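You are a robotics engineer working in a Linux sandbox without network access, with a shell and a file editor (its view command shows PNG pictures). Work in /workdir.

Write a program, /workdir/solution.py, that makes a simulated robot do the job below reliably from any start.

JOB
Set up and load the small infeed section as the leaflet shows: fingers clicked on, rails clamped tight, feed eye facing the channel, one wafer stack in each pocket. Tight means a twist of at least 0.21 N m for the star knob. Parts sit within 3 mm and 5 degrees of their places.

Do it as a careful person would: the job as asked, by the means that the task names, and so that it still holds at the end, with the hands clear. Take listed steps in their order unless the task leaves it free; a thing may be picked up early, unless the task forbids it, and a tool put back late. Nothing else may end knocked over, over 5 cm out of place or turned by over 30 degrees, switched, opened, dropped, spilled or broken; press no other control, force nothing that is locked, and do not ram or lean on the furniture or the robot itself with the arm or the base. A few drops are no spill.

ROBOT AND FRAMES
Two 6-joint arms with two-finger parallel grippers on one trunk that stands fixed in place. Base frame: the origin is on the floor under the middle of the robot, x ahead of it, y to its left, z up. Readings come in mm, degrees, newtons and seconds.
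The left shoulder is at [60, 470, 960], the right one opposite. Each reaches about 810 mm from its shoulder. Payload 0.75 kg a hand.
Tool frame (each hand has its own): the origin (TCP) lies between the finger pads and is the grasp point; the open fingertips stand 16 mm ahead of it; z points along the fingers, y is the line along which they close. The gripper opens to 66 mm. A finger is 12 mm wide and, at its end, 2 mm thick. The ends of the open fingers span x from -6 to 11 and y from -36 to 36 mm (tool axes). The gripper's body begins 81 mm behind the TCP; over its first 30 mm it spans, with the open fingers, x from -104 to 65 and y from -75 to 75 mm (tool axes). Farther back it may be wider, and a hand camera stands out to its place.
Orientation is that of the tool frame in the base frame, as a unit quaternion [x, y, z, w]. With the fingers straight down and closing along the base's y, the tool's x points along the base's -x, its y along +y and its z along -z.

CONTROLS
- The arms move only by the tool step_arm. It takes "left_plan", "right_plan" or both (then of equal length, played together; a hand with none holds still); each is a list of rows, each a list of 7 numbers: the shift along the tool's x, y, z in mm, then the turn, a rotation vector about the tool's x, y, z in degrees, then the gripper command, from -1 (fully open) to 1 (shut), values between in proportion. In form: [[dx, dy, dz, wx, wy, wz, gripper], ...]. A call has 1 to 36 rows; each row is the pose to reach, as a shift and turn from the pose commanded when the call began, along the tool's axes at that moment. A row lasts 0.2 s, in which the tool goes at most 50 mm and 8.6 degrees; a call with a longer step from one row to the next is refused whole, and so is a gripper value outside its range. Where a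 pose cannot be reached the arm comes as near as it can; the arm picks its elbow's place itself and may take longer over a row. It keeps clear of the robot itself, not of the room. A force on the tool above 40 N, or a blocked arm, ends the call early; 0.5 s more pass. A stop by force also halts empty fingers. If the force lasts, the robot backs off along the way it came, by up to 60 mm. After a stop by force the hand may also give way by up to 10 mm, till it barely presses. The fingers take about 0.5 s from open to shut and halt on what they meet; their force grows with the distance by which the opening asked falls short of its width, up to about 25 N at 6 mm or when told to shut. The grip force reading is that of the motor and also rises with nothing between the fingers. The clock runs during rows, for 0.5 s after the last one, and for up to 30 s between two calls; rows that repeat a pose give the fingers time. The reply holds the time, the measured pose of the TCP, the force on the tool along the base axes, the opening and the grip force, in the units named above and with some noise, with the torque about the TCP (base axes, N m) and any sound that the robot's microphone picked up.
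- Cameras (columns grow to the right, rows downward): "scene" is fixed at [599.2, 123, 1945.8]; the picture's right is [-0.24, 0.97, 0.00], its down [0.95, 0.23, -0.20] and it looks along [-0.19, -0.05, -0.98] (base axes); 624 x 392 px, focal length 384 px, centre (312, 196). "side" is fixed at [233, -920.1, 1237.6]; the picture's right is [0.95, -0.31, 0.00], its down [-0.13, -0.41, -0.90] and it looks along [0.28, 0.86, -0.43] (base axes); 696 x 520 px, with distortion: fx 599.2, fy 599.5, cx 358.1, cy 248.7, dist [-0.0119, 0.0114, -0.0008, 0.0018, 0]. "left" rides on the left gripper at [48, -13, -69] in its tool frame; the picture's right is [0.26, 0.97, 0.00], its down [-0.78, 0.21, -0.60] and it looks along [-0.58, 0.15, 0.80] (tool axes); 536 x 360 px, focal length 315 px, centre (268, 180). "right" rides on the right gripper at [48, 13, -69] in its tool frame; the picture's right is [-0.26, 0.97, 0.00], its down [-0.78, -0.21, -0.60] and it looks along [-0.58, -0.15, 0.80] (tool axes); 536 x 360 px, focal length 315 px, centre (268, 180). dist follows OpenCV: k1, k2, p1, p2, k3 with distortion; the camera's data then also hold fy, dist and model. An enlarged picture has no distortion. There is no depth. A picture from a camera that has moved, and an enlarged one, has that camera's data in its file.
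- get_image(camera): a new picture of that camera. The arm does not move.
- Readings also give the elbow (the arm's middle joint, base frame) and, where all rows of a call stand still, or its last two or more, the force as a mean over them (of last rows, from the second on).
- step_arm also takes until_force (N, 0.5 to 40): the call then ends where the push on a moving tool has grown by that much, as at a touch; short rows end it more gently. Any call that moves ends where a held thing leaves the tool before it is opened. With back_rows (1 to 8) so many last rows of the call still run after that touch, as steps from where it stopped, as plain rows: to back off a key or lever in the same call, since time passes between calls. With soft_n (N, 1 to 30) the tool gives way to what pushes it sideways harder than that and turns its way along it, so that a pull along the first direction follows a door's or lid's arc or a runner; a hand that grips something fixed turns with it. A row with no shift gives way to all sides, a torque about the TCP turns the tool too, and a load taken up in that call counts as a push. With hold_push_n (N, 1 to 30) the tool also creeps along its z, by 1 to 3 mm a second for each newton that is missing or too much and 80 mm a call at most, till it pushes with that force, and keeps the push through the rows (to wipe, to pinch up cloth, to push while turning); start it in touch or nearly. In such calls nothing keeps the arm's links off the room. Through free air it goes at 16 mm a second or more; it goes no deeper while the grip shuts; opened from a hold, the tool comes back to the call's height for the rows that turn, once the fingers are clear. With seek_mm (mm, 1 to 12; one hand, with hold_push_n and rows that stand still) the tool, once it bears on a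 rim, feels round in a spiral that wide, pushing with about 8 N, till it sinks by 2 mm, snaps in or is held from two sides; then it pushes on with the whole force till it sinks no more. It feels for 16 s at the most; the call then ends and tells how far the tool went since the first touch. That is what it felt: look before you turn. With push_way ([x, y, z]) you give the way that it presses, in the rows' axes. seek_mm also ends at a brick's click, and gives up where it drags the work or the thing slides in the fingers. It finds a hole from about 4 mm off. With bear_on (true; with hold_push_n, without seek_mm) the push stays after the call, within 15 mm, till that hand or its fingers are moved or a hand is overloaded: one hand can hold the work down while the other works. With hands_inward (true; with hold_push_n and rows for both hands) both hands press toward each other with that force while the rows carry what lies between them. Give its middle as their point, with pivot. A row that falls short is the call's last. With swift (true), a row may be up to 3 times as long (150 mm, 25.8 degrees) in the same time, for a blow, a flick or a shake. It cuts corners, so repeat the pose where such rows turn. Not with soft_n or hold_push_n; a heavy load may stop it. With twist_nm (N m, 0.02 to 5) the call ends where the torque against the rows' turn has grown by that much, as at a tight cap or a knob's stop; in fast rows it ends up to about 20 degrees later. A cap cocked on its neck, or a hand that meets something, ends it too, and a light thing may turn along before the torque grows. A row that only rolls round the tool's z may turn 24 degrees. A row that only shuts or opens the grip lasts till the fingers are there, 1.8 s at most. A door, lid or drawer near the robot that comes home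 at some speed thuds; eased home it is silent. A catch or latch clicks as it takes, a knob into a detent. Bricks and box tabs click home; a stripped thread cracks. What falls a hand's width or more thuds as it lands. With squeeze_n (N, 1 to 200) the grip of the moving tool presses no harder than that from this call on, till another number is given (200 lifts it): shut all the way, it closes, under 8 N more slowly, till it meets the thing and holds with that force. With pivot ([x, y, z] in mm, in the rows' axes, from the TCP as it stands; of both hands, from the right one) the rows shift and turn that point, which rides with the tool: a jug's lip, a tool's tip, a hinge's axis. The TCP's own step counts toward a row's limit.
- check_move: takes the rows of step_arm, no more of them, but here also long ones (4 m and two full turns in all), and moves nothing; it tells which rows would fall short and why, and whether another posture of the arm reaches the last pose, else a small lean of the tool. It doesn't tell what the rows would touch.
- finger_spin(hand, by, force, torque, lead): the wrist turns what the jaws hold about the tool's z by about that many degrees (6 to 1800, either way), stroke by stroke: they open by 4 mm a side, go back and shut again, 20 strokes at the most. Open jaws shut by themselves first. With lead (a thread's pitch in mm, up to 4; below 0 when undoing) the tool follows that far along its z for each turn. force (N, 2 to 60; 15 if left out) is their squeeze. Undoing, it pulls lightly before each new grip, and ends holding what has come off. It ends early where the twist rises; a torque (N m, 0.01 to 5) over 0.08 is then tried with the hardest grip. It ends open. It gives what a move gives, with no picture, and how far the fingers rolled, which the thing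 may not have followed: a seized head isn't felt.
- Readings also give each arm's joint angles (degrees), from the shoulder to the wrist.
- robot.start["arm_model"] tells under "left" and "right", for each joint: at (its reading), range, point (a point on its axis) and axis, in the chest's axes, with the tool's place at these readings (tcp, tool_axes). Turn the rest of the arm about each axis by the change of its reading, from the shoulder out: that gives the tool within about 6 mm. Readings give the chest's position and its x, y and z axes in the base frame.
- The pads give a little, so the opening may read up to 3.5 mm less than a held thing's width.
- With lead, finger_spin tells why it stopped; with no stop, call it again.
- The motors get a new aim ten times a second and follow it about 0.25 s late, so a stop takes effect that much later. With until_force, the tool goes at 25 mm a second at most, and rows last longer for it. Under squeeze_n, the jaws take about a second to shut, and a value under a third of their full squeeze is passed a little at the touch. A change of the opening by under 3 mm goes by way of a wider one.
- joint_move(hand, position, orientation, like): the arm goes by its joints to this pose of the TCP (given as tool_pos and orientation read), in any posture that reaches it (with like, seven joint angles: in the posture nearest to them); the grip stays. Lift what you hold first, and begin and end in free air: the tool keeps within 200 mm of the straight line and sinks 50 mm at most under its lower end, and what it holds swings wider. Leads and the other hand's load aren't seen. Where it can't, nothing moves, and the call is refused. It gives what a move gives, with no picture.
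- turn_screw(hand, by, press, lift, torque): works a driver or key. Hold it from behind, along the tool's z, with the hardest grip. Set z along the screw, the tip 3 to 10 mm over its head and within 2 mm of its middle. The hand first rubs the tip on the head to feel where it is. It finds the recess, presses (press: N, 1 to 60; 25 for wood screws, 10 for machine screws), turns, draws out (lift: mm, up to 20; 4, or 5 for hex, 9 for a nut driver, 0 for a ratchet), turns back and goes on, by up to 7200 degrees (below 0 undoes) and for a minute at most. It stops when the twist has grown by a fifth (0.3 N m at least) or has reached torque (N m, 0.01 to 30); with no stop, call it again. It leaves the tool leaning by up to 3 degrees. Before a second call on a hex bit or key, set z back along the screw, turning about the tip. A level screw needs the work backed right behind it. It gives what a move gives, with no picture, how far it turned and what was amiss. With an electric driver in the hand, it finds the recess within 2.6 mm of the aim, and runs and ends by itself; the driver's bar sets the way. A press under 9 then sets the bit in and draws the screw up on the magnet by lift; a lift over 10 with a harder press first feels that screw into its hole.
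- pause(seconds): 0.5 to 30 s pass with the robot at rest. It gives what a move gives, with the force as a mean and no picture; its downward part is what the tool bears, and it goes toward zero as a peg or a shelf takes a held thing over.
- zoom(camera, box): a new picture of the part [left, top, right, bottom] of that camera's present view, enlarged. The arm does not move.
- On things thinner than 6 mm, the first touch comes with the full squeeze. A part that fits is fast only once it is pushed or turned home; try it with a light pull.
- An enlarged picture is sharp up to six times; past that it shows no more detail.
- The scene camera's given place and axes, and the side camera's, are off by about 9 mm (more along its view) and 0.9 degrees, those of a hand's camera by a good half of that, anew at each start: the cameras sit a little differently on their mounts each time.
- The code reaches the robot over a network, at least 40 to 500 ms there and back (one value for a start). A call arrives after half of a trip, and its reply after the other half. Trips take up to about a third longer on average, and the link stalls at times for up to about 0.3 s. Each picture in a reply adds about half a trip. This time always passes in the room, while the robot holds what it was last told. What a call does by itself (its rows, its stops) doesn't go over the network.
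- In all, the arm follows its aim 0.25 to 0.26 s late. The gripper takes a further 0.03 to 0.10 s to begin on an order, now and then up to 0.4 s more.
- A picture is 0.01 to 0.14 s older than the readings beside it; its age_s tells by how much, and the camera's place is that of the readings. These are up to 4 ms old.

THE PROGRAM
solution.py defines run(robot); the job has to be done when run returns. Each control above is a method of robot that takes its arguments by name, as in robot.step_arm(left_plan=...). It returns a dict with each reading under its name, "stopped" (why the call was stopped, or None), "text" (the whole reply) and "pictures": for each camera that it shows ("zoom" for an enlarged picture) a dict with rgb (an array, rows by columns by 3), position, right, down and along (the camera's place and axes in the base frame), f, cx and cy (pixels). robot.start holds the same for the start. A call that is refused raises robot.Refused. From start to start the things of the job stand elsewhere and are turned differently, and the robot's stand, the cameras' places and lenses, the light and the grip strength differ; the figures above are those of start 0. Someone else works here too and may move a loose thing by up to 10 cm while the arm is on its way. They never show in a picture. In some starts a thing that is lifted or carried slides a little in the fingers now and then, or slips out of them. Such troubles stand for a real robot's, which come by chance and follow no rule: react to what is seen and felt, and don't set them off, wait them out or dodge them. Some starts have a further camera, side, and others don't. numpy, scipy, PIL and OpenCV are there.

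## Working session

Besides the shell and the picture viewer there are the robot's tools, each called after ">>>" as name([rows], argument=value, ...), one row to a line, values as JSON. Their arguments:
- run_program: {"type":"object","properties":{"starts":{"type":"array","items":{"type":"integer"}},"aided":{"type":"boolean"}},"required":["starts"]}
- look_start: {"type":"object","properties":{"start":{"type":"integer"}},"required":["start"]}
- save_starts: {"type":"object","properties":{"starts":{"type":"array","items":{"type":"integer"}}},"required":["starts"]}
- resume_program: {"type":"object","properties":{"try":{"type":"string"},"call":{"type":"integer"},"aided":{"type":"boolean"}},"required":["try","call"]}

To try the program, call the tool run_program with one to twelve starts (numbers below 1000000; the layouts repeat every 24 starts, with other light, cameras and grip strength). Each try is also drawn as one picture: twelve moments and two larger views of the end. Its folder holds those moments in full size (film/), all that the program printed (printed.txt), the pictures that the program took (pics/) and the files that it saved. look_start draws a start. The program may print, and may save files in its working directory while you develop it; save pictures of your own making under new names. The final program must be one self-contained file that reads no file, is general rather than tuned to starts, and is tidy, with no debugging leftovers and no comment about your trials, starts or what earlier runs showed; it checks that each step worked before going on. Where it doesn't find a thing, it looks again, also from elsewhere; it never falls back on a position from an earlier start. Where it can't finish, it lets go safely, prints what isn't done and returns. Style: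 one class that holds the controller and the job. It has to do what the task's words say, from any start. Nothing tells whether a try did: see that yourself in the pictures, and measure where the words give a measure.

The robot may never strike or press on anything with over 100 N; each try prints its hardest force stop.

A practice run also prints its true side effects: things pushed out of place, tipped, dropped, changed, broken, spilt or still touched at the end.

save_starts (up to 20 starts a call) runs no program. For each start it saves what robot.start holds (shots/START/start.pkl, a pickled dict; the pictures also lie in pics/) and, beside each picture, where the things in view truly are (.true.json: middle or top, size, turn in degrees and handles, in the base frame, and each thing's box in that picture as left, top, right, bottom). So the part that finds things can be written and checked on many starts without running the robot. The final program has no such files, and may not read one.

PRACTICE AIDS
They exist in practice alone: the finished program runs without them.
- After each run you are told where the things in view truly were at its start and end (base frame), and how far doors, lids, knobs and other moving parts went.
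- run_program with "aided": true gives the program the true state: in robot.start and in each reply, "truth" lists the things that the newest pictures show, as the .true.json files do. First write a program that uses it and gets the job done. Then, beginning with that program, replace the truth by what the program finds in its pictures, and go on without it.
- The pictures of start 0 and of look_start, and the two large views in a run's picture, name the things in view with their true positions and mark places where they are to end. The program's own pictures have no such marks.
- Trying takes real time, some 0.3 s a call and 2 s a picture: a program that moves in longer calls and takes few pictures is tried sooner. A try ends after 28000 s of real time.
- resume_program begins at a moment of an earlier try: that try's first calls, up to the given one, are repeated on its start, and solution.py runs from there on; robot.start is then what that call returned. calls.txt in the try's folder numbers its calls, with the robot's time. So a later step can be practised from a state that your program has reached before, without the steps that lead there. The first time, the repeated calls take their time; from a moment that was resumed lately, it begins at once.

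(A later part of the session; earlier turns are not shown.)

```bash
cd /workdir && cat dev/debug.py dev/log.py dev/r.py dev/load.py dev/e2.py dev/r_rails.py dev/t20.py mk.sh show.sh; ls runs
```

```text
import pickle, time, traceback
np.set_printoptions(precision=2, suppress=True, linewidth=220)
_out = open('out.txt', 'w')
def P(*a): print(*a, file=_out, flush=True)
def draw(view, fits, scale=1):
    im = cv2.resize(view.rgb.astype(np.uint8), None, fx=scale, fy=scale, interpolation=cv2.INTER_CUBIC)
    for fit in fits:
        if not fit.count: continue
        uv = (pixels(view, apply(fit.pose, fit.points)) + .5) * scale - .5
        for p, m in zip(uv, fit.met): cv2.circle(im, (int(p[0] * 16), int(p[1] * 16)), 16, (0, 255, 0) if m else (255, 0, 255), -1, cv2.LINE_AA, 4)
    return im
def slim(view, **kw):
    return dict(rgb=view.rgb.astype(np.uint8), f=view.f, cx=view.centre[0] + .5, cy=view.centre[1] + .5, position=view.read[:3, 3], right=view.read[:3, 0], down=view.read[:3, 1], along=view.read[:3, 2],
                pose=view.pose, covered=np.packbits(view.covered > 0), hand=view.arm.name if view.arm else None, joints=getattr(view, 'joints', None), **kw)
def extra(reply):
    return [l for l in reply['text'].split('\n') if not l.startswith(('left_', 'right_', 'chest', 'time_s')) and 'joints allow' not in l]
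class Timed:
    def __init__(s, r): s.r = r; s.start = r.start; s.Refused = r.Refused; s.t = {}; s.n = 0; s.truth = r.start.get('truth'); s.t0 = time.time()
    def __getattr__(s, name):
        def f(**kw):
            t = time.time(); s.n += 1; out = getattr(s.r, name)(**kw); e = s.t.setdefault(name, [0, 0]); e[0] += 1; e[1] += time.time() - t
            if name in ('get_image', 'zoom'): s.truth = out.get('truth')
            return out
        return f
    def report(s): return {k: (n, round(t)) for k, (n, t) in s.t.items()}, round(time.time() - s.t0), round(time.process_time())
def checkpoint(s, tag):
    for a in s.arms:
        if a.wide: a.wide = SimpleNamespace(size=a.wide.size, f=a.wide.f, centre=a.wide.centre)
    pickle.dump({k: v for k, v in s.__dict__.items() if k not in ('robot', 'data')}, open(f'cp_{s.robot.n}.pkl', 'wb')); P('CHECKPOINT', tag, s.robot.n, s.reply['time_s'])
def restore(s, path):
    s.__dict__.update(pickle.load(open(path, 'rb'))); s.robot.n = int(path.split('_')[-1][:-4])
    for p in s.parts + [a.part for a in s.arms if a.part]: p.kind = {k.name: k for k in KINDS}[p.kind.name]
def side(s, p, tag, mag=6, cam='side'):
    if not hasattr(s, 'fixed_' + cam): v = view_of(s.robot.get_image(camera=cam)['pictures'][cam]); setattr(s, 'fixed_' + cam, SimpleNamespace(size=v.size, f=v.f, centre=v.centre, read=v.read))
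    v = getattr(s, 'fixed_' + cam); h = v.size / 2 / mag; m = np.clip(pixels(v, apply(inverse(v.read), p)), h, v.size - h)
    im = s.robot.zoom(camera=cam, box=np.r_[m - h, m + h].astype(int).tolist())['pictures']['zoom']['rgb']; save(tag, im)
_count = [0]
def save(tag, im): _count[0] += 1; cv2.imwrite(f'v{_count[0]:03d}_{tag}.jpg', np.asarray(im, np.uint8)[..., ::-1])
def state(s, arm, tag, ref=None):
    r = s.reply; n = arm.name; T = s.tool(arm)
    P(' ', tag, r['time_s'], 'pos', T[:3, 3] - (0 if ref is None else ref[:3, 3]), '' if ref is None else between(ref, T)[3:], 'F', r[n + '_force'], 'T', r[n + '_torque'], 'op', r[n + '_opening'], r[n + '_gripper_force'], r['stopped'] or '', extra(r) or '')
def near(s, p):
    t = min(s.robot.truth or [dict(centre=[0, 0, 0], yaw=0, tilt=0, name='')], key=lambda t: np.linalg.norm(np.array(t['centre']) - p)); return t['name'][-6:], t['centre'], t['yaw'], t['tilt']

_last = {}
_judge = judge
def judge(view, kind, fresh, fit, screens):
    _judge(view, kind, fresh, fit, screens); _last.setdefault('fits', []).append(fit); _last['view'] = view; return fit
def pstr(T): return '%s yaw %.1f tilt %.1f' % (T[:3, 3].round(1), heading(T[:, 0]), angle_between(T[:3, 2], UP))
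def vs_truth(s, kind, T):
    ts = [t for t in s.robot.truth or [] if kind.name in t['name']]
    if not ts: return ''
    t = min(ts, key=lambda t: np.linalg.norm(t['centre'] - T[:3, 3])); d = T[:3, 3] - t['centre']
    return '' if np.linalg.norm(d) > 40 else 'TRUE d %s %.1f t%s' % (d.round(1), wrap(heading(T[:, 0]) - t['yaw'], 360 / 7 if kind is KNOB else 180), t['tilt'])
class Logged(Infeed):
    data = []
    def t(s): return '[%d %.0f]' % (s.robot.n, s.reply['time_s'])
    def note(s, reply):
        super().note(reply)
        if reply is not s.robot.start and extra(reply): P('   !', s.t(), extra(reply))
    def locate(s, arm, part, *a):
        _last['fits'] = []; before = part.pose; was = part.seen; ok = super().locate(arm, part, *a); fit = max(_last['fits'], key=lambda f: f.merit); v = _last['view']
        save(part.kind.name + ('' if ok else '_no'), draw(v, [fit])); s.data.append(slim(v, what='zoom', kind=part.kind.name, guess=before, ok=ok, n=_count[0], hue=v.hue, truth=s.robot.truth, seen=was, fallen=part.fallen, parts=[(p.kind.name, p.pose) for p in s.parts if p is not part]))
        P('   locate v%03d' % _count[0], arm.name[0], part.kind.name, ok, 'merit %.2f sup %.2f n %d' % (fit.merit, fit.support, fit.count), pstr(part.pose), 'moved', (part.pose - before)[:3, 3].round(1), vs_truth(s, part.kind, part.pose), part.votes if part.kind is EYE else ''); return ok
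    def scan(s, view, *a):
        t = time.process_time(); s.data.append(slim(view, what='wide', hue=view.hue, n=_count[0] + 1, truth=s.robot.truth, parts=[(p.kind.name, p.pose) for p in s.parts])); save('wide', view.rgb); n = _count[0]; super().scan(view, *a)
        P('  scan v%03d' % n, s.t(), view.arm.name, view.pose[:3, 3].round(), 'missing', [s.missing(k) for k in KINDS], 'cpu %.1f' % (time.process_time() - t))
    def dump(s):
        pickle.dump(dict(data=s.data, bed=s.bed, leaflet=s.leaflet, errors=[a.errors for a in s.arms], parts=[(p.kind.name, p.pose) for p in s.parts]), open('data.pkl', 'wb')); P(s.robot.report(), s.t())
def run(robot):
    s = Logged(Timed(robot)); P(time.strftime('%X'))
    try:
        views = s.find_bed(); P('bed', s.t(), pstr(s.bed), [round(x.misfit) for x in s.sightings], [a.hue for a in s.arms])
        s.find_leaflet(views); P('leaflet', s.t(), len(views), s.leaflet.corners[0][[0, 2]].ravel())
        for v in views[-2:]: save('leaflet', draw(v, [refine(v, s.leaflet, inverse(v.pose), spread(.01, .0001))]))
        s.survey()
        for p in s.loose(EYE): s.find_lens(p)
        checkpoint(s, 'survey')
    except Exception: P(traceback.format_exc())
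    s.dump(); P(time.strftime('%X'))
import pickle,time,sys,glob,os
for f in sorted(glob.glob('/workdir/src/a*.py'))+['/workdir/src/b_arm.py','/workdir/src/b2_parts.py']+sorted(glob.glob('/workdir/src/c*.py')): exec(compile(open(f).read(),f,'exec'))
exec(compile(''.join(open(f).read() for f in sorted(glob.glob('/workdir/src/[de]*.py'))),'cls','exec'))
sys.path[:0]=['/workdir','/workdir/dev']
from tools_m import montage
exec(open('/workdir/dev/debug.py').read().replace("open('out.txt', 'w')","sys.stdout"))
def unslim(d):
    v=view_of(d); v.pose=d['pose']; v.covered=np.unpackbits(d['covered'])[:v.covered.size].reshape(v.covered.shape).copy(); v.arm=None; return v
PAD = np.array([3.0, 0, 8])
SH = {k: make_shape(G, k) for k in ('finger', 'knob', 'eye', 'rail', 'stack')}
def grip_pose(at, yaw, tilt): return shift(*at) @ turn('z', yaw) @ turn('y', 180 - tilt) @ shift(*-PAD)
class Dev(Infeed):
    def fit_part(s, arm, kind, T, sd=3, yaw=3, at=(0, 0, 0), size=90):
        v = s.look(arm, apply(T, at), size); f = search(v, SH[kind], inverse(v.pose) @ T, spread((sd, sd, .7), (.2, .2, yaw)))
        N = v.pose @ f.pose; P('  fit', kind, round(f.support, 2), between(T, N)); save('part', draw(v, [f])); return N
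    def fit_held(s, arm, kind, H):
        v = s.look(arm, (s.tool(arm) @ H)[:3, 3], 70); v.covered[:] = 0; M = s.mount(arm)
        scr = [solid(b, drawn=False).planes[0] @ M for b in jaw_bodies(arm.opening)]
        f = search(v, SH[kind], inverse(M) @ H, spread((2, .5, 2), (1.5, 4, 1.5), inverse(H) @ shift(*PAD)), scr)
        N = M @ f.pose; d = between(shift(*PAD), N @ inverse(H) @ shift(*PAD)); W = s.tool(arm) @ N
        P('  held', round(f.support, 2), f.count, d, 'world', W[:3, 3], 'tilt %.1f' % angle_between(W[:3, 2], UP), near(s, W[:3, 3])); save('held', draw(v, [f])); return N
    def setup(s):
        for arm in s.arms: s.rest(arm)
        r = s.robot.get_image(camera='scene'); s.things = {tuple(t['centre']): t for t in r['truth'] + s.robot.start['truth']}
        v = view_of(r['pictures']['scene']); v.pose = v.read
        s.bed, sc = rough_bed(v); s.bed_guess = s.bed
        for arm in s.arms: s.calibrate(arm); s.rest(arm)
        P(between(np.eye(4), s.bed)); checkpoint(s, 'cal')
    def thing(s, x, y):
        t = min(s.things.values(), key=lambda t: np.hypot(t['centre'][0] - x, t['centre'][1] - y)); return shift(*t['centre']) @ turn('z', t['yaw'])
    def pick(s, arm, kind, T, grips, opening, **kw):
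        g = max(grips, key=lambda g: min(joint_room(s.joints_at(arm, T @ g)), 25) - .02 * abs(s.joints_at(arm, T @ g)[3])); P('PICK', kind, s.joints_at(arm, T @ g))
        s.set_jaws(arm, 66); s.travel(arm, shift(z=45) @ T @ g); T = s.fit_part(arm, kind, T)
        s.set_jaws(arm, opening); s.glide(arm, shift(z=25) @ T @ g, 8); s.settle(arm, shift(z=25) @ T @ g, (1, 1, 4)); s.glide(arm, T @ g, 6); state(s, arm, 'down', T @ g); s.settle(arm, T @ g); state(s, arm, 'settled', T @ g)
        s.set_jaws(arm, 0, 3, **kw); state(s, arm, 'shut', T @ g); H = s.fit_held(arm, kind, inverse(s.tool(arm)) @ T)
        s.glide(arm, shift(z=70) @ T @ g); state(s, arm, 'up', T @ g); return s.fit_held(arm, kind, H)
def run(robot):
    s = Dev(Timed(robot))
    try:
        restore(s, '/workdir/runs/013_start6/cp_47.pkl')
        for (x, y), sx, tilt in (((371, -101), 46.5, 45), ((271, -31), -46.5, 10)):
            T = s.thing(x, y); T = T if T[1, 0] > 0 else T @ turn('z', 180); Hs = []
            for arm in s.arms:
                sg = -HANDS[arm.name]; g = grip_pose((sg * 232, 0, 3.5), 90 + 90 * sg, tilt); P(s.joints_at(arm, T @ g))
                s.set_jaws(arm, 66); s.travel(arm, shift(z=60) @ T @ g); T = s.fit_part(arm, 'rail', T, 2, .5, (sg * 200, 0, 0), 150)
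                s.set_jaws(arm, 50); s.glide(arm, shift(z=20) @ T @ g, 8); s.glide(arm, T @ g, 6); s.settle(arm, T @ g); state(s, arm, 'settled', T @ g)
            for arm in s.arms: arm.grip = 1.0
            s.play([(arm, [arm.aim] * 3) for arm in s.arms])
            Hs = [s.fit_held(arm, 'rail', inverse(s.tool(arm)) @ T) for arm in s.arms]
            def carry(A, B, pace, tag):
                mv = between(A, B); n = int(np.linalg.norm(mv[:3]) / pace) + 1
                Ts = [A @ nudge(mv * k / n) for k in np.r_[np.arange(1, n), n - .35, n]]
                s.follow(*[(arm, [s.joints_at(arm, X @ inverse(H)) for X in Ts]) for arm, H in zip(s.arms, Hs)])
                for arm, H in zip(s.arms, Hs): state(s, arm, tag, B @ inverse(H)); P('      dq', arm.joints - s.joints_at(arm, B @ inverse(H)))
                return B
            goal = s.bed @ shift(sx, 0, 54) @ turn('z', 90)
            A = carry(T, shift(z=100) @ T, 10, 'up'); Hs = [s.fit_held(arm, 'rail', H) for arm, H in zip(s.arms, Hs)]
            A = carry(A, shift(z=55) @ goal, 15, 'over'); Hs = [s.fit_held(arm, 'rail', H) for arm, H in zip(s.arms, Hs)]
            A = carry(A, shift(z=35) @ goal, 4, 'hover')
            for k in range(3):
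                for arm, H in zip(s.arms, Hs): arm.sag = arm.sag + .5 * (arm.joints - s.joints_at(arm, A @ inverse(H)))
                A = carry(A, A, 4, 'settle')
            A = carry(A, shift(z=20) @ goal, 3, 'in'); side(s, apply(goal, [-156, 0, 20]), 'in', 4); P(near(s, goal[:3, 3]))
            if all(s.tool(arm)[2, 3] < (A @ inverse(H))[2, 3] + 4 for arm, H in zip(s.arms, Hs)): A = carry(A, shift(z=-1) @ goal, 4, 'down')
            else: checkpoint(s, 'stuck'); break
            for arm in s.arms: arm.grip = 1 - 50 / 33; arm.sag[:] = 0
            s.play([(arm, [arm.aim] * 3) for arm in s.arms])
            A = carry(A, shift(z=70) @ goal, 15, 'off'); side(s, apply(goal, [-156, 0, 20]), 'in', 4); P(near(s, goal[:3, 3]))
        checkpoint(s, 'rails')
    except Exception: P(traceback.format_exc())
    P(s.robot.report())
exec(open('/workdir/dev/load.py').read())
D=pickle.load(open('runs/012_start6/data.pkl','rb')); V=D['data']
class Fake(Infeed):
    def look(s,arm,at=None,size=100):
        w=s.cur; seen=apply(inverse(w.pose),at); half=w.size/2*np.clip(size*w.f/seen[2]/w.size[1],1/6,.9); m=np.clip(pixels(w,seen),half,w.size-half); b=np.r_[m-half,m+half].astype(int); k=2
        v=view_of(dict(rgb=cv2.resize(w.rgb[b[1]:b[3],b[0]:b[2]],None,fx=k,fy=k,interpolation=cv2.INTER_LINEAR),f=w.f*k,cx=(w.centre[0]+.5-b[0])*k,cy=(w.centre[1]+.5-b[1])*k,position=w.read[:3,3],right=w.read[:3,0],down=w.read[:3,1],along=w.read[:3,2]))
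        v.pose,v.arm,v.hue=w.pose,arm,arm.hue; v.covered=cv2.resize(w.covered[b[1]:b[3],b[0]:b[2]],None,fx=k,fy=k); return v
    def locate(s,arm,part):
        t=time.time(); p=part.pose; r=super().locate(arm,part); print('   ',part.kind.name,p[:2,3],r,part.pose[:3,3],round(heading(part.pose[:,0])),round(time.time()-t,2),part.votes if part.kind is EYE else ''); return r
s=Fake(SimpleNamespace(start=pickle.load(open('shots/6/start.pkl','rb')))); s.bed=shift(z=-.6)@D['bed']
for a,e in zip(s.arms,D['errors']): a.errors=e
def get(i):
    v=unslim(V[i]); v.arm=s.arms[V[i]['hand']=='right']; v.arm.joints=V[i]['joints']; v.hue=v.arm.hue; return v
views=[get(i) for i in range(16)]
for v in views: s.sight_table(v)
print([a.hue for a in s.arms])
s.tour=lambda *a: iter(views[-2:]); t=time.time(); s.find_leaflet(views[:-2]); print(s.leaflet.corners[0][[0,2]],time.time()-t)
for i in (56,58,60,66,100,104,108,110):
    s.cur=get(i); t=time.time(); s.scan(s.cur,s.bed[:3,3]-[20,0,0],np.array([290,600]),False); print(i,round(time.time()-t,1),[s.missing(k) for k in KINDS])
t=time.time(); g=ground_of(s.things()); print(time.time()-t,g.dtype)
pickle.dump((s.bed,s.leaflet,[(p.kind.name,p.pose) for p in s.parts]),open('tmp/s6.pkl','wb'))
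#!/bin/bash
# usage: mk.sh [dev files...]  -> solution.py
cd /workdir
cat src/a_geometry.py src/b_arm.py src/b2_parts.py src/c_vision.py src/cc_finding.py src/cd_planning.py src/d*.py src/e*.py "$@" > solution.py 2>/dev/null
python -c "compile(open('solution.py').read(),'s','exec')"
#!/bin/bash
# show.sh rundir-or-'' pattern cols scale
cd /workdir; d=${1:-$(ls -d runs/* | tail -1)}
python -c "
import glob,os
from tools_m import montage
fs=sorted(f for p in '$2'.split(',') for f in glob.glob('$d/'+p)); print(len(fs))
montage(fs,'tmp/m1.png',${3:-4},${4:-0.7},[os.path.basename(f) for f in fs])"
002_start0
003_start0
004_start0
005_start0
006_start0
007_start0
007_start12
007_start15
007_start6
008_start0
009_start0
009_start5
009_start9
010_start0
010_start5
010_start9
011_start0
012_start6
013_start6
014_start6
015_start6
016_start6
017_start6
018_start0
018_start1
018_start12
018_start15
```

View /workdir/start0/pics/000_side.png

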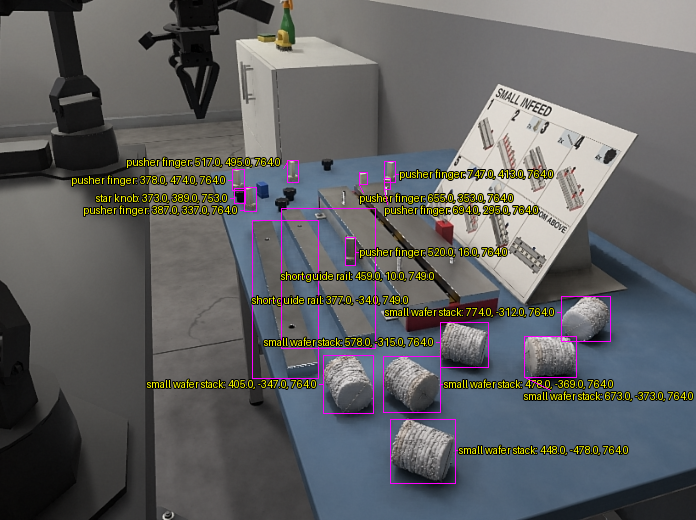

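```bash
cd /workdir && ls runs/017_start6 | head -30; cat runs/017_start6/out.txt | cut -c1-220 | tail -40; ls tmp
```

```text
calls.txt
cp_246.pkl
film
film.png
out.txt
pics
printed.txt
solution.py
('r knob', [458.0, 85.0, 817.0], -107.0, 0)
  start 550.7 pos [ 1.83 -0.2   2.14] [0.32 0.08 0.19] F [8.8, -8.4, -0.6] T [0.18, 0.25, 0.04] op 44.2 0.0  
  end 554.6 pos [14.99 -3.63  2.85] [  -2.4    -1.12 -154.32] F [8.0, -6.2, -0.8] T [0.06, 0.07, -0.14] op 27.6 10.5 stopped in row 7 (left hand): the torque grew by the amount asked; the commanded pose is now the measur
  pause 555.7 pos [15.04 -3.51  2.86] [  -2.35   -1.23 -154.48] F [8.3, -6.9, 0.8] T [0.24, 0.09, -0.08] op 27.6 6.2  
('r knob', [458.0, 85.0, 817.0], -111.0, 0)
CHECKPOINT turned 246 561.3
  shut 562.9 pos [ 1.13 -0.34  1.38] [ 0.43 -0.2   0.  ] F [-1.9, 1.7, -0.7] T [-0.23, -0.22, 0.02] op 28.9 33.4  
  twist 2 564.1 pos [ 1.22 -0.33  1.39] [ 0.44 -0.2   0.3 ] F [-6.8, 5.3, 2.0] T [0.0, -0.02, 0.42] op 28.9 33.3  
('r knob', [458.0, 85.0, 817.0], -111.0, 0)
  twist 4 565.6 pos [ 1.46 -0.4   1.39] [ 0.43 -0.22  2.29] F [-14.8, 14.8, -1.1] T [-0.32, -0.37, 0.46] op 28.6 32.7  
('r knob', [458.0, 85.0, 817.0], -111.0, 0)
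  twist 6 567.1 pos [ 1.59 -0.48  1.4 ] [ 0.47 -0.12  3.61] F [-3.1, 5.0, 1.9] T [-0.04, -0.07, 0.56] op 28.6 32.4  
('r knob', [458.0, 85.0, 817.0], -111.0, 0)
  twist 8 568.5 pos [ 1.58 -0.78  1.35] [ 0.24 -0.06  5.63] F [-2.0, 2.6, 2.5] T [0.15, 0.11, 0.64] op 28.6 32.5  
('r knob', [458.0, 85.0, 817.0], -112.0, 0)
  twist 10 570.0 pos [ 1.72 -0.78  1.37] [ 0.25 -0.06  7.32] F [-10.3, 10.5, 2.9] T [0.02, -0.12, 0.67] op 28.6 32.9  
('r knob', [458.0, 85.0, 817.0], -113.0, 0)
  twist 13 571.5 pos [ 1.52 -0.95  1.25] [ 0.27  0.02 10.29] F [3.5, -2.9, 6.7] T [0.2, 0.12, 0.69] op 28.9 32.7  
('r knob', [458.0, 85.0, 817.0], -114.0, 0)
  twist 16 573.0 pos [ 0.97 -1.2   1.42] [ 0.19 -0.07 13.61] F [-8.2, 7.2, 1.1] T [-0.53, -0.27, 0.69] op 29.1 33.1  
('r knob', [458.0, 85.0, 817.0], -114.0, 0)
  twist 20 574.4 pos [ 1.4  -0.86  1.08] [ 0.16 -0.17 17.82] F [-14.7, 13.6, 1.5] T [-0.17, -0.05, 0.62] op 29.1 33.1  
('r knob', [458.0, 85.0, 817.0], -115.0, 0)
  twist 25 575.9 pos [ 1.05 -0.99  1.1 ] [ 0.13 -0.16 23.14] F [-10.4, 10.3, 2.2] T [-0.03, -0.17, 0.51] op 29.1 33.2  
('r knob', [458.0, 85.0, 817.0], -115.0, 0)
  twist 30 577.4 pos [ 0.19 -1.16  1.3 ] [-0.12  0.15 28.72] F [-17.0, 17.4, 1.0] T [-0.32, -0.28, 0.4] op 28.9 33.7  
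('r knob', [458.0, 85.0, 817.0], -116.0, 0)
  twist 36 578.8 pos [ 0.62 -1.35  1.24] [-0.09 -0.06 33.71] F [-12.0, 12.9, 2.9] T [-0.01, 0.17, 0.61] op 28.6 32.4  
('r knob', [458.0, 85.0, 817.0], -116.0, 0)
  twist 42 580.3 pos [ 1.13 -1.94  1.1 ] [ 0.05 -0.03 39.46] F [-18.3, 17.8, 1.6] T [-0.28, -0.19, 0.62] op 29.1 32.8  
('r knob', [458.0, 85.0, 817.0], -116.0, 0)
  twist 50 581.8 pos [ 1.39 -2.88  0.74] [ 0.21 -0.26 47.78] F [2.6, -2.5, 5.5] T [0.06, 0.34, 0.62] op 29.1 33.7  
('r knob', [458.0, 85.0, 817.0], -117.0, 0)
  twist 60 583.5 pos [ 0.58 -3.94  0.79] [-0.05 -0.13 58.36] F [-15.3, 15.0, 0.9] T [-0.44, -0.17, 0.4] op 28.9 32.9  
('r knob', [458.0, 85.0, 817.0], -117.0, 0)
  twist 70 585.1 pos [-0.52 -3.96  0.89] [ 0.12 -0.15 67.5 ] F [17.2, -17.1, -1.4] T [0.09, 0.39, 0.68] op 29.1 33.1  
('r knob', [458.0, 85.0, 817.0], -117.0, 0)
  twist 80 586.8 pos [-0.76 -3.54  0.86] [-0.06 -0.04 77.94] F [-16.0, 16.5, 0.6] T [-0.4, -0.09, 0.54] op 29.1 33.5  
('r knob', [458.0, 85.0, 817.0], -118.0, 0)
({'step_arm': (48, 88), 'zoom': (23, 11), 'pause': (1, 1), 'joint_move': (1, 0)}, 101, 1)
bed.pkl
c0.png
c1.png
c10.png
c100.png
c101.png
c102.png
c103.png
c104.png
c105.png
c106.png
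c107.png
c108.png
c109.png
c11.png
c110.png
c111.png
c112.png
c113.png
c114.png
c115.png
c12.png
c13.png
c14.png
c15.png
c16.png
c17.png
c18.png
c19.png
c2.png
c20.png
c21.png
c22.png
c23.png
c24.png
c25.png
c26.png
c27.png
c28.png
c29.png
c3.png
c30.png
c31.png
c32.png
c33.png
c34.png
c35.png
c36.png
c37.png
c38.png
c39.png
c4.png
c40.png
c41.png
c42.png
c43.png
c44.png
c45.png
c46.png
c47.png
c48.png
c49.png
c5.png
c50.png
c51.png
c52.png
c53.png
c54.png
c55.png
c56.png
c57.png
c58.png
c59.png
c6.png
c60.png
c61.png
c62.png
c63.png
c64.png
c65.png
c66.png
c67.png
c68.png
c69.png
c7.png
c70.png
c71.png
c72.png
c73.png
c74.png
c75.png
c76.png
c77.png
c78.png
c79.png
c8.png
c80.png
c81.png
c82.png
c83.png
c84.png
c85.png
c86.png
c87.png
c88.png
c89.png
c9.png
c90.png
c91.png
c92.png
c93.png
c94.png
c95.png
c96.png
c97.png
c98.png
c99.png
e0.png
e1.png
e2.png
e3.png
e4.png
fits.pkl
jaw.pkl
layouts.pkl
m1.png
m2.png
m3.png
s6.pkl
```

```bash
cd /workdir && sed -n '/^def run/,$p' runs/017_start6/solution.py | cut -c1-260; grep -n "end \|start " runs/017_start6/out.txt | cut -c1-170 | head -8; grep -h "stopped in row" runs/017_start6/out.txt | cut -c100-500 | head -2; echo; sed -n '/^def run/,$p' runs/014_start6/solution.py | cut -c1-260 | head -30
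```

```text
def run(robot):
    s = Dev(Timed(robot)); data = []
    try:
        restore(s, '/workdir/runs/016_start6/cp_206.pkl'); arm = s.arms[0]
        out = heading(s.goal[:3, 3] - shoulder('left')); c = s.c
        G_ = lambda a, dz=0: grip_pose(c + [0, 0, dz], out + a, 0)
        A = 128.5
        s.glide(arm, shift(z=40) @ s.tool(arm)); s.travel(arm, G_(A, 20), 860); s.glide(arm, G_(A), 6)
        for k in range(8):
            state(s, arm, 'start', G_(A))
            s.set_jaws(arm, 26.5, 1)
            ok = s.follow((arm, [s.joints_at(arm, G_(a, -.5)) for a in np.linspace(A, -A, 14)[1:]]), twist_nm=0.4, swift=True); state(s, arm, 'end', G_(-A))
            if not ok: s.note(s.robot.pause(seconds=.5)); state(s, arm, 'pause', G_(-A))
            s.set_jaws(arm, 44, 1); s.look(arm, c, 60); t = near(s, c); P(t); c[2] = t[1][2] + 8
            if not ok and t[1][2] < 819: break
            s.follow((arm, [s.joints_at(arm, G_(a)) for a in np.linspace(-A, A, 12)[1:]]), swift=True)
        a0 = wrap(heading(-s.tool(arm)[:, 0]) - out); a1 = a0 + 51.4 * round((80 - a0) / 51.4); s.find_aim(arm)
        s.follow((arm, [s.joints_at(arm, G_(a)) for a in np.linspace(a0, a1, 12)[1:]]), swift=True); s.a1 = a1
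        s.c = c; checkpoint(s, 'turned')
        s.set_jaws(arm, 0, 1); state(s, arm, 'shut', G_(a1))
        for d in (2, 4, 6, 8, 10, 13, 16, 20, 25, 30, 36, 42, 50, 60, 70, 80):
            s.play([(arm, s.aims_for(arm, [s.joints_at(arm, G_(a1 - d))] * 3))]); state(s, arm, 'twist %d' % d, G_(a1)); s.look(arm, c, 60); P(near(s, c))
    except Exception: P(traceback.format_exc())
    P(s.robot.report())
1:  start 490.9 pos [-0.33  0.33 -0.7 ] [-0.04 -0.19 -0.1 ] F [-4.9, 4.8, -2.2] T [-0.17, -0.07, -0.01] op 44.2 0.1  
2:  end 495.8 pos [-0.41 -0.43 -1.77] [-0.05  0.1   0.09] F [2.4, -2.6, -0.7] T [-0.16, -0.09, 0.01] op 29.4 12.9  
4:  start 500.7 pos [0.23 0.74 1.24] [ 0.06  0.01 -0.03] F [-9.2, 8.9, -3.0] T [-0.18, -0.12, 0.02] op 44.2 0.1  
5:  end 505.6 pos [-1.   -0.77  1.26] [ 0.03 -0.1  -0.01] F [-3.0, 2.3, -0.4] T [-0.28, -0.25, 0.03] op 29.4 12.9  
7:  start 510.3 pos [ 0.05 -0.8   0.59] [0.27 0.18 0.19] F [6.7, -6.6, -0.7] T [0.0, -0.05, 0.01] op 44.2 0.0  
8:  end 515.2 pos [-0.25 -0.32 -0.32] [-0.04  0.1  -0.12] F [7.8, -8.4, -0.5] T [0.1, 0.3, 0.14] op 29.4 12.9  
10:  start 519.9 pos [ 0.51 -0.08  1.78] [ 0.26 -0.08  0.13] F [-2.6, 2.1, -1.6] T [-0.11, -0.15, 0.02] op 44.2 0.2  
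11:  end 524.9 pos [ 0.47 -0.14  1.08] [-0.11  0.03 -0.25] F [9.3, -9.6, 1.6] T [0.17, 0.3, 0.08] op 29.4 13.0  
.14] op 27.6 10.5 stopped in row 7 (left hand): the torque grew by the amount asked; the commanded pose is now the measured one ['stopped in row 7 (left hand): the torque grew by the amount asked; the commanded pose is now the measured one']

def run(robot):
    s = Dev(Timed(robot))
    try:
        restore(s, '/workdir/runs/013_start6/cp_47.pkl')
        for (x, y), sx, tilt in (((371, -101), 46.5, 45), ((271, -31), -46.5, 10)):
            T = s.thing(x, y); T = T if T[1, 0] > 0 else T @ turn('z', 180); Hs = []
            for arm in s.arms:
                sg = -HANDS[arm.name]; g = grip_pose((sg * 232, 0, 3.5), 90 + 90 * sg, tilt); P(s.joints_at(arm, T @ g))
                s.set_jaws(arm, 66); s.travel(arm, shift(z=60) @ T @ g); T = s.fit_part(arm, 'rail', T, 2, .5, (sg * 200, 0, 0), 150)
                s.set_jaws(arm, 50); s.glide(arm, shift(z=20) @ T @ g, 8); s.glide(arm, T @ g, 6); s.settle(arm, T @ g); state(s, arm, 'settled', T @ g)
            for arm in s.arms: arm.grip = 1.0
            s.play([(arm, [arm.aim] * 3) for arm in s.arms])
            Hs = [s.fit_held(arm, 'rail', inverse(s.tool(arm)) @ T) for arm in s.arms]
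            def carry(A, B, pace, tag):
                mv = between(A, B); n = int(np.linalg.norm(mv[:3]) / pace) + 1
                Ts = [A @ nudge(mv * k / n) for k in np.r_[np.arange(1, n), n - .35, n]]
                s.follow(*[(arm, [s.joints_at(arm, X @ inverse(H)) for X in Ts]) for arm, H in zip(s.arms, Hs)])
                for arm, H in zip(s.arms, Hs): state(s, arm, tag, B @ inverse(H)); P('      dq', arm.joints - s.joints_at(arm, B @ inverse(H)))
                return B
            goal = s.bed @ shift(sx, 0, 54) @ turn('z', 90)
            A = carry(T, shift(z=100) @ T, 10, 'up'); Hs = [s.fit_held(arm, 'rail', H) for arm, H in zip(s.arms, Hs)]
            A = carry(A, shift(z=55) @ goal, 15, 'over'); Hs = [s.fit_held(arm, 'rail', H) for arm, H in zip(s.arms, Hs)]
            A = carry(A, shift(z=35) @ goal, 4, 'hover')
            for k in range(3):
                for arm, H in zip(s.arms, Hs): arm.sag = arm.sag + .5 * (arm.joints - s.joints_at(arm, A @ inverse(H)))
                A = carry(A, A, 4, 'settle')
            A = carry(A, shift(z=20) @ goal, 3, 'in'); side(s, apply(goal, [-156, 0, 20]), 'in', 4); P(near(s, goal[:3, 3]))
            if all(s.tool(arm)[2, 3] < (A @ inverse(H))[2, 3] + 4 for arm, H in zip(s.arms, Hs)): A = carry(A, shift(z=-1) @ goal, 4, 'down')
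            else: checkpoint(s, 'stuck'); break
            for arm in s.arms: arm.grip = 1 - 50 / 33; arm.sag[:] = 0
```

```bash
cd /workdir && cut -c1-200 runs/014_start6/out.txt | head -40; grep -n "end \|start " runs/016_start6/out.txt | cut -c1-170 | head -8
```

```text
[  32.83   36.32  115.42   86.79   36.42 -139.73]
  fit rail 0.76 [-1.96  0.32 -0.44  0.02  0.04  0.07]
  settled 165.2 pos [ 0.1   0.37 -0.11] [-0.14 -0.03 -0.33] F [2.5, -0.7, -4.0] T [-0.21, 0.17, -0.14] op 49.9 0.1  
[  -2.61   31.49  128.61   71.38   48.17 -153.02]
  fit rail 0.82 [ 1.57  1.52  0.61  0.    0.02 -0.14]
  settled 180.2 pos [0.1  0.22 0.19] [-0.07 -0.15 -0.06] F [5.9, 0.7, -3.1] T [0.21, 0.06, 0.16] op 49.9 0.0  
  held 0.93 206 [-0.93  0.81  1.35 -0.16  0.11  0.01] world [ 370.75 -102.68  748.24] tilt 0.1 ('e rail', [371.0, -101.0, 749.0], -90.0, 0)
  held 0.95 213 [-0.4  -0.62  0.67 -0.05 -0.06 -0.09] world [ 369.59 -100.8   749.35] tilt 0.3 ('e rail', [371.0, -101.0, 749.0], -90.0, 0)
  up 186.3 pos [-1.85 -0.88 -2.09] [ 0.53 -0.04 -0.55] F [3.2, -3.4, -4.2] T [-0.18, 0.11, -0.06] op 39.8 33.0  
      dq [ 0.1   0.37 -0.04  0.16  0.32  0.3 ]
  up 186.3 pos [-1.94  1.13 -1.65] [-0.59  0.03  0.63] F [1.2, 1.9, -3.7] T [0.1, 0.21, 0.07] op 39.8 32.7  
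      dq [ 0.23  0.28  0.03 -0.21  0.13  0.69]
  held 0.92 208 [-0.11  0.15  0.05  0.13  0.13 -0.16] world [ 367.71 -102.27  846.72] tilt 1.1 ('e rail', [368.0, -100.0, 847.0], -90.0, 1)
  held 0.92 213 [-0.09 -0.15  0.07 -0.17 -0.12  0.13] world [ 366.93 -100.27  847.97] tilt 1.3 ('e rail', [368.0, -100.0, 847.0], -90.0, 1)
  over 191.5 pos [-1.75 -0.56 -1.66] [ 0.22  0.2  -0.23] F [-11.7, 1.4, -4.7] T [0.16, -0.52, 0.5] op 39.8 33.1  
      dq [ 0.14  0.    0.25 -0.12 -0.06  0.22]
  over 191.5 pos [-1.28  1.48 -1.98] [-0.34 -0.02  0.21] F [10.5, 0.4, -2.6] T [0.22, 0.46, 0.47] op 39.8 32.9  
      dq [0.17 0.2  0.07 0.02 0.04 0.13]
  held 0.88 207 [-0.27  0.01  0.32 -0.18 -0.09  0.09] world [548.82 -71.72 847.3 ] tilt 0.2 ('e rail', [550.0, -70.0, 848.0], -90.0, 0)
  held 0.94 215 [ 0.17  0.01 -0.23  0.    0.02 -0.03] world [548.3  -69.4  847.94] tilt 0.5 ('e rail', [550.0, -70.0, 848.0], -90.0, 0)
  hover 195.3 pos [-1.76 -1.19 -2.75] [ 0.23 -0.05 -0.19] F [0.7, -2.0, -3.6] T [-0.28, -0.14, 0.2] op 39.8 33.3  
      dq [ 0.14  0.2   0.24  0.26 -0.12 -0.15]
  hover 195.3 pos [-1.74  1.4  -2.28] [-0.35  0.01  0.29] F [-1.1, 2.2, -3.8] T [-0.18, 0.1, -0.09] op 39.8 33.2  
      dq [ 0.17  0.18  0.17  0.01 -0.01  0.16]
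  settle 197.0 pos [-0.51 -1.01 -0.79] [ 0.18  0.09 -0.08] F [1.7, -1.5, -3.8] T [-0.26, -0.09, 0.16] op 39.8 33.1  
      dq [ 0.13  0.15 -0.17 -0.13  0.08  0.25]
  settle 197.0 pos [-0.33  1.21  0.2 ] [-0.28 -0.04  0.24] F [2.5, 1.9, -2.2] T [-0.19, 0.12, -0.22] op 39.8 32.6  
      dq [ 0.13  0.1  -0.23 -0.1   0.27  0.46]
  settle 198.6 pos [-0.58 -0.92 -1.  ] [0.13 0.05 0.  ] F [-6.7, -0.8, -3.8] T [0.13, -0.59, 0.64] op 39.8 33.1  
      dq [ 0.11  0.13 -0.06 -0.04 -0.    0.05]
  settle 198.6 pos [-0.66  1.34 -0.88] [-0.13 -0.07  0.12] F [-0.7, 3.1, -3.3] T [-0.19, 0.07, -0.23] op 39.8 33.0  
      dq [ 0.14  0.09  0.06  0.11 -0.03  0.06]
  settle 200.3 pos [-0.91 -1.03 -0.99] [0.07 0.03 0.01] F [8.0, -3.8, -3.8] T [0.05, 0.07, 0.02] op 39.8 33.0  
      dq [ 0.14  0.04  0.12  0.05 -0.13 -0.05]
  settle 200.3 pos [-0.78  1.22 -0.59] [-0.2  -0.04  0.14] F [4.2, 1.8, -3.4] T [0.2, 0.3, 0.05] op 39.8 33.3  
      dq [0.13 0.07 0.02 0.02 0.05 0.16]
  in 202.8 pos [-0.43 -1.17  0.42] [-0.05 -0.08  0.07] F [6.2, -3.6, -3.3] T [0.11, -0.03, -0.01] op 39.8 32.9  
      dq [ 0.12 -0.07  0.1   0.14 -0.13 -0.08]
  in 202.8 pos [-0.41  1.33  0.89] [-0.06  0.03 -0.05] F [-9.0, 3.2, -3.5] T [0.08, -0.27, -0.37] op 39.8 33.4  
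      dq [ 0.17 -0.13  0.04 -0.04 -0.01  0.15]
1:  start 392.2 pos [-0.52  0.85  0.04] [0.02 0.13 0.23] F [-0.2, -0.9, -1.1] T [0.28, -0.08, 0.18] op 44.2 0.1  
3:  end 397.6 pos [ 0.07 -0.11  0.57] [ 0.12 -0.01  0.6 ] F [4.1, -2.1, 0.0] T [-0.01, 0.05, -0.19] op 29.4 15.0  
5:  start 403.3 pos [-0.99  0.01 -0.03] [0.01 0.31 0.34] F [-4.9, 7.7, -1.1] T [-0.27, 0.02, -0.22] op 44.2 0.1  
7:  end 408.8 pos [0.11 0.05 0.6 ] [-0.01 -0.22  0.44] F [0.6, -1.4, 0.4] T [-0.02, -0.04, -0.09] op 29.4 15.5  
9:  start 414.5 pos [-0.03  1.15 -0.3 ] [-0.12 -0.01 -0.02] F [-0.3, -1.3, -1.4] T [0.25, -0.05, 0.18] op 44.5 0.0  
11:  end 420.7 pos [-0.01  0.   -0.11] [-0.03  0.01  0.55] F [4.0, -1.8, -0.5] T [-0.03, 0.12, -0.21] op 29.4 15.4  
13:  start 426.4 pos [-0.29 -0.87 -0.29] [-0.08  0.09 -0.08] F [3.6, -6.8, -1.3] T [0.17, 0.04, 0.18] op 44.5 0.1  
15:  end 432.1 pos [ 0.03  0.1  -0.02] [-0.11 -0.04  0.45] F [4.3, -2.6, 0.2] T [-0.03, 0.1, -0.23] op 29.4 16.6  
```

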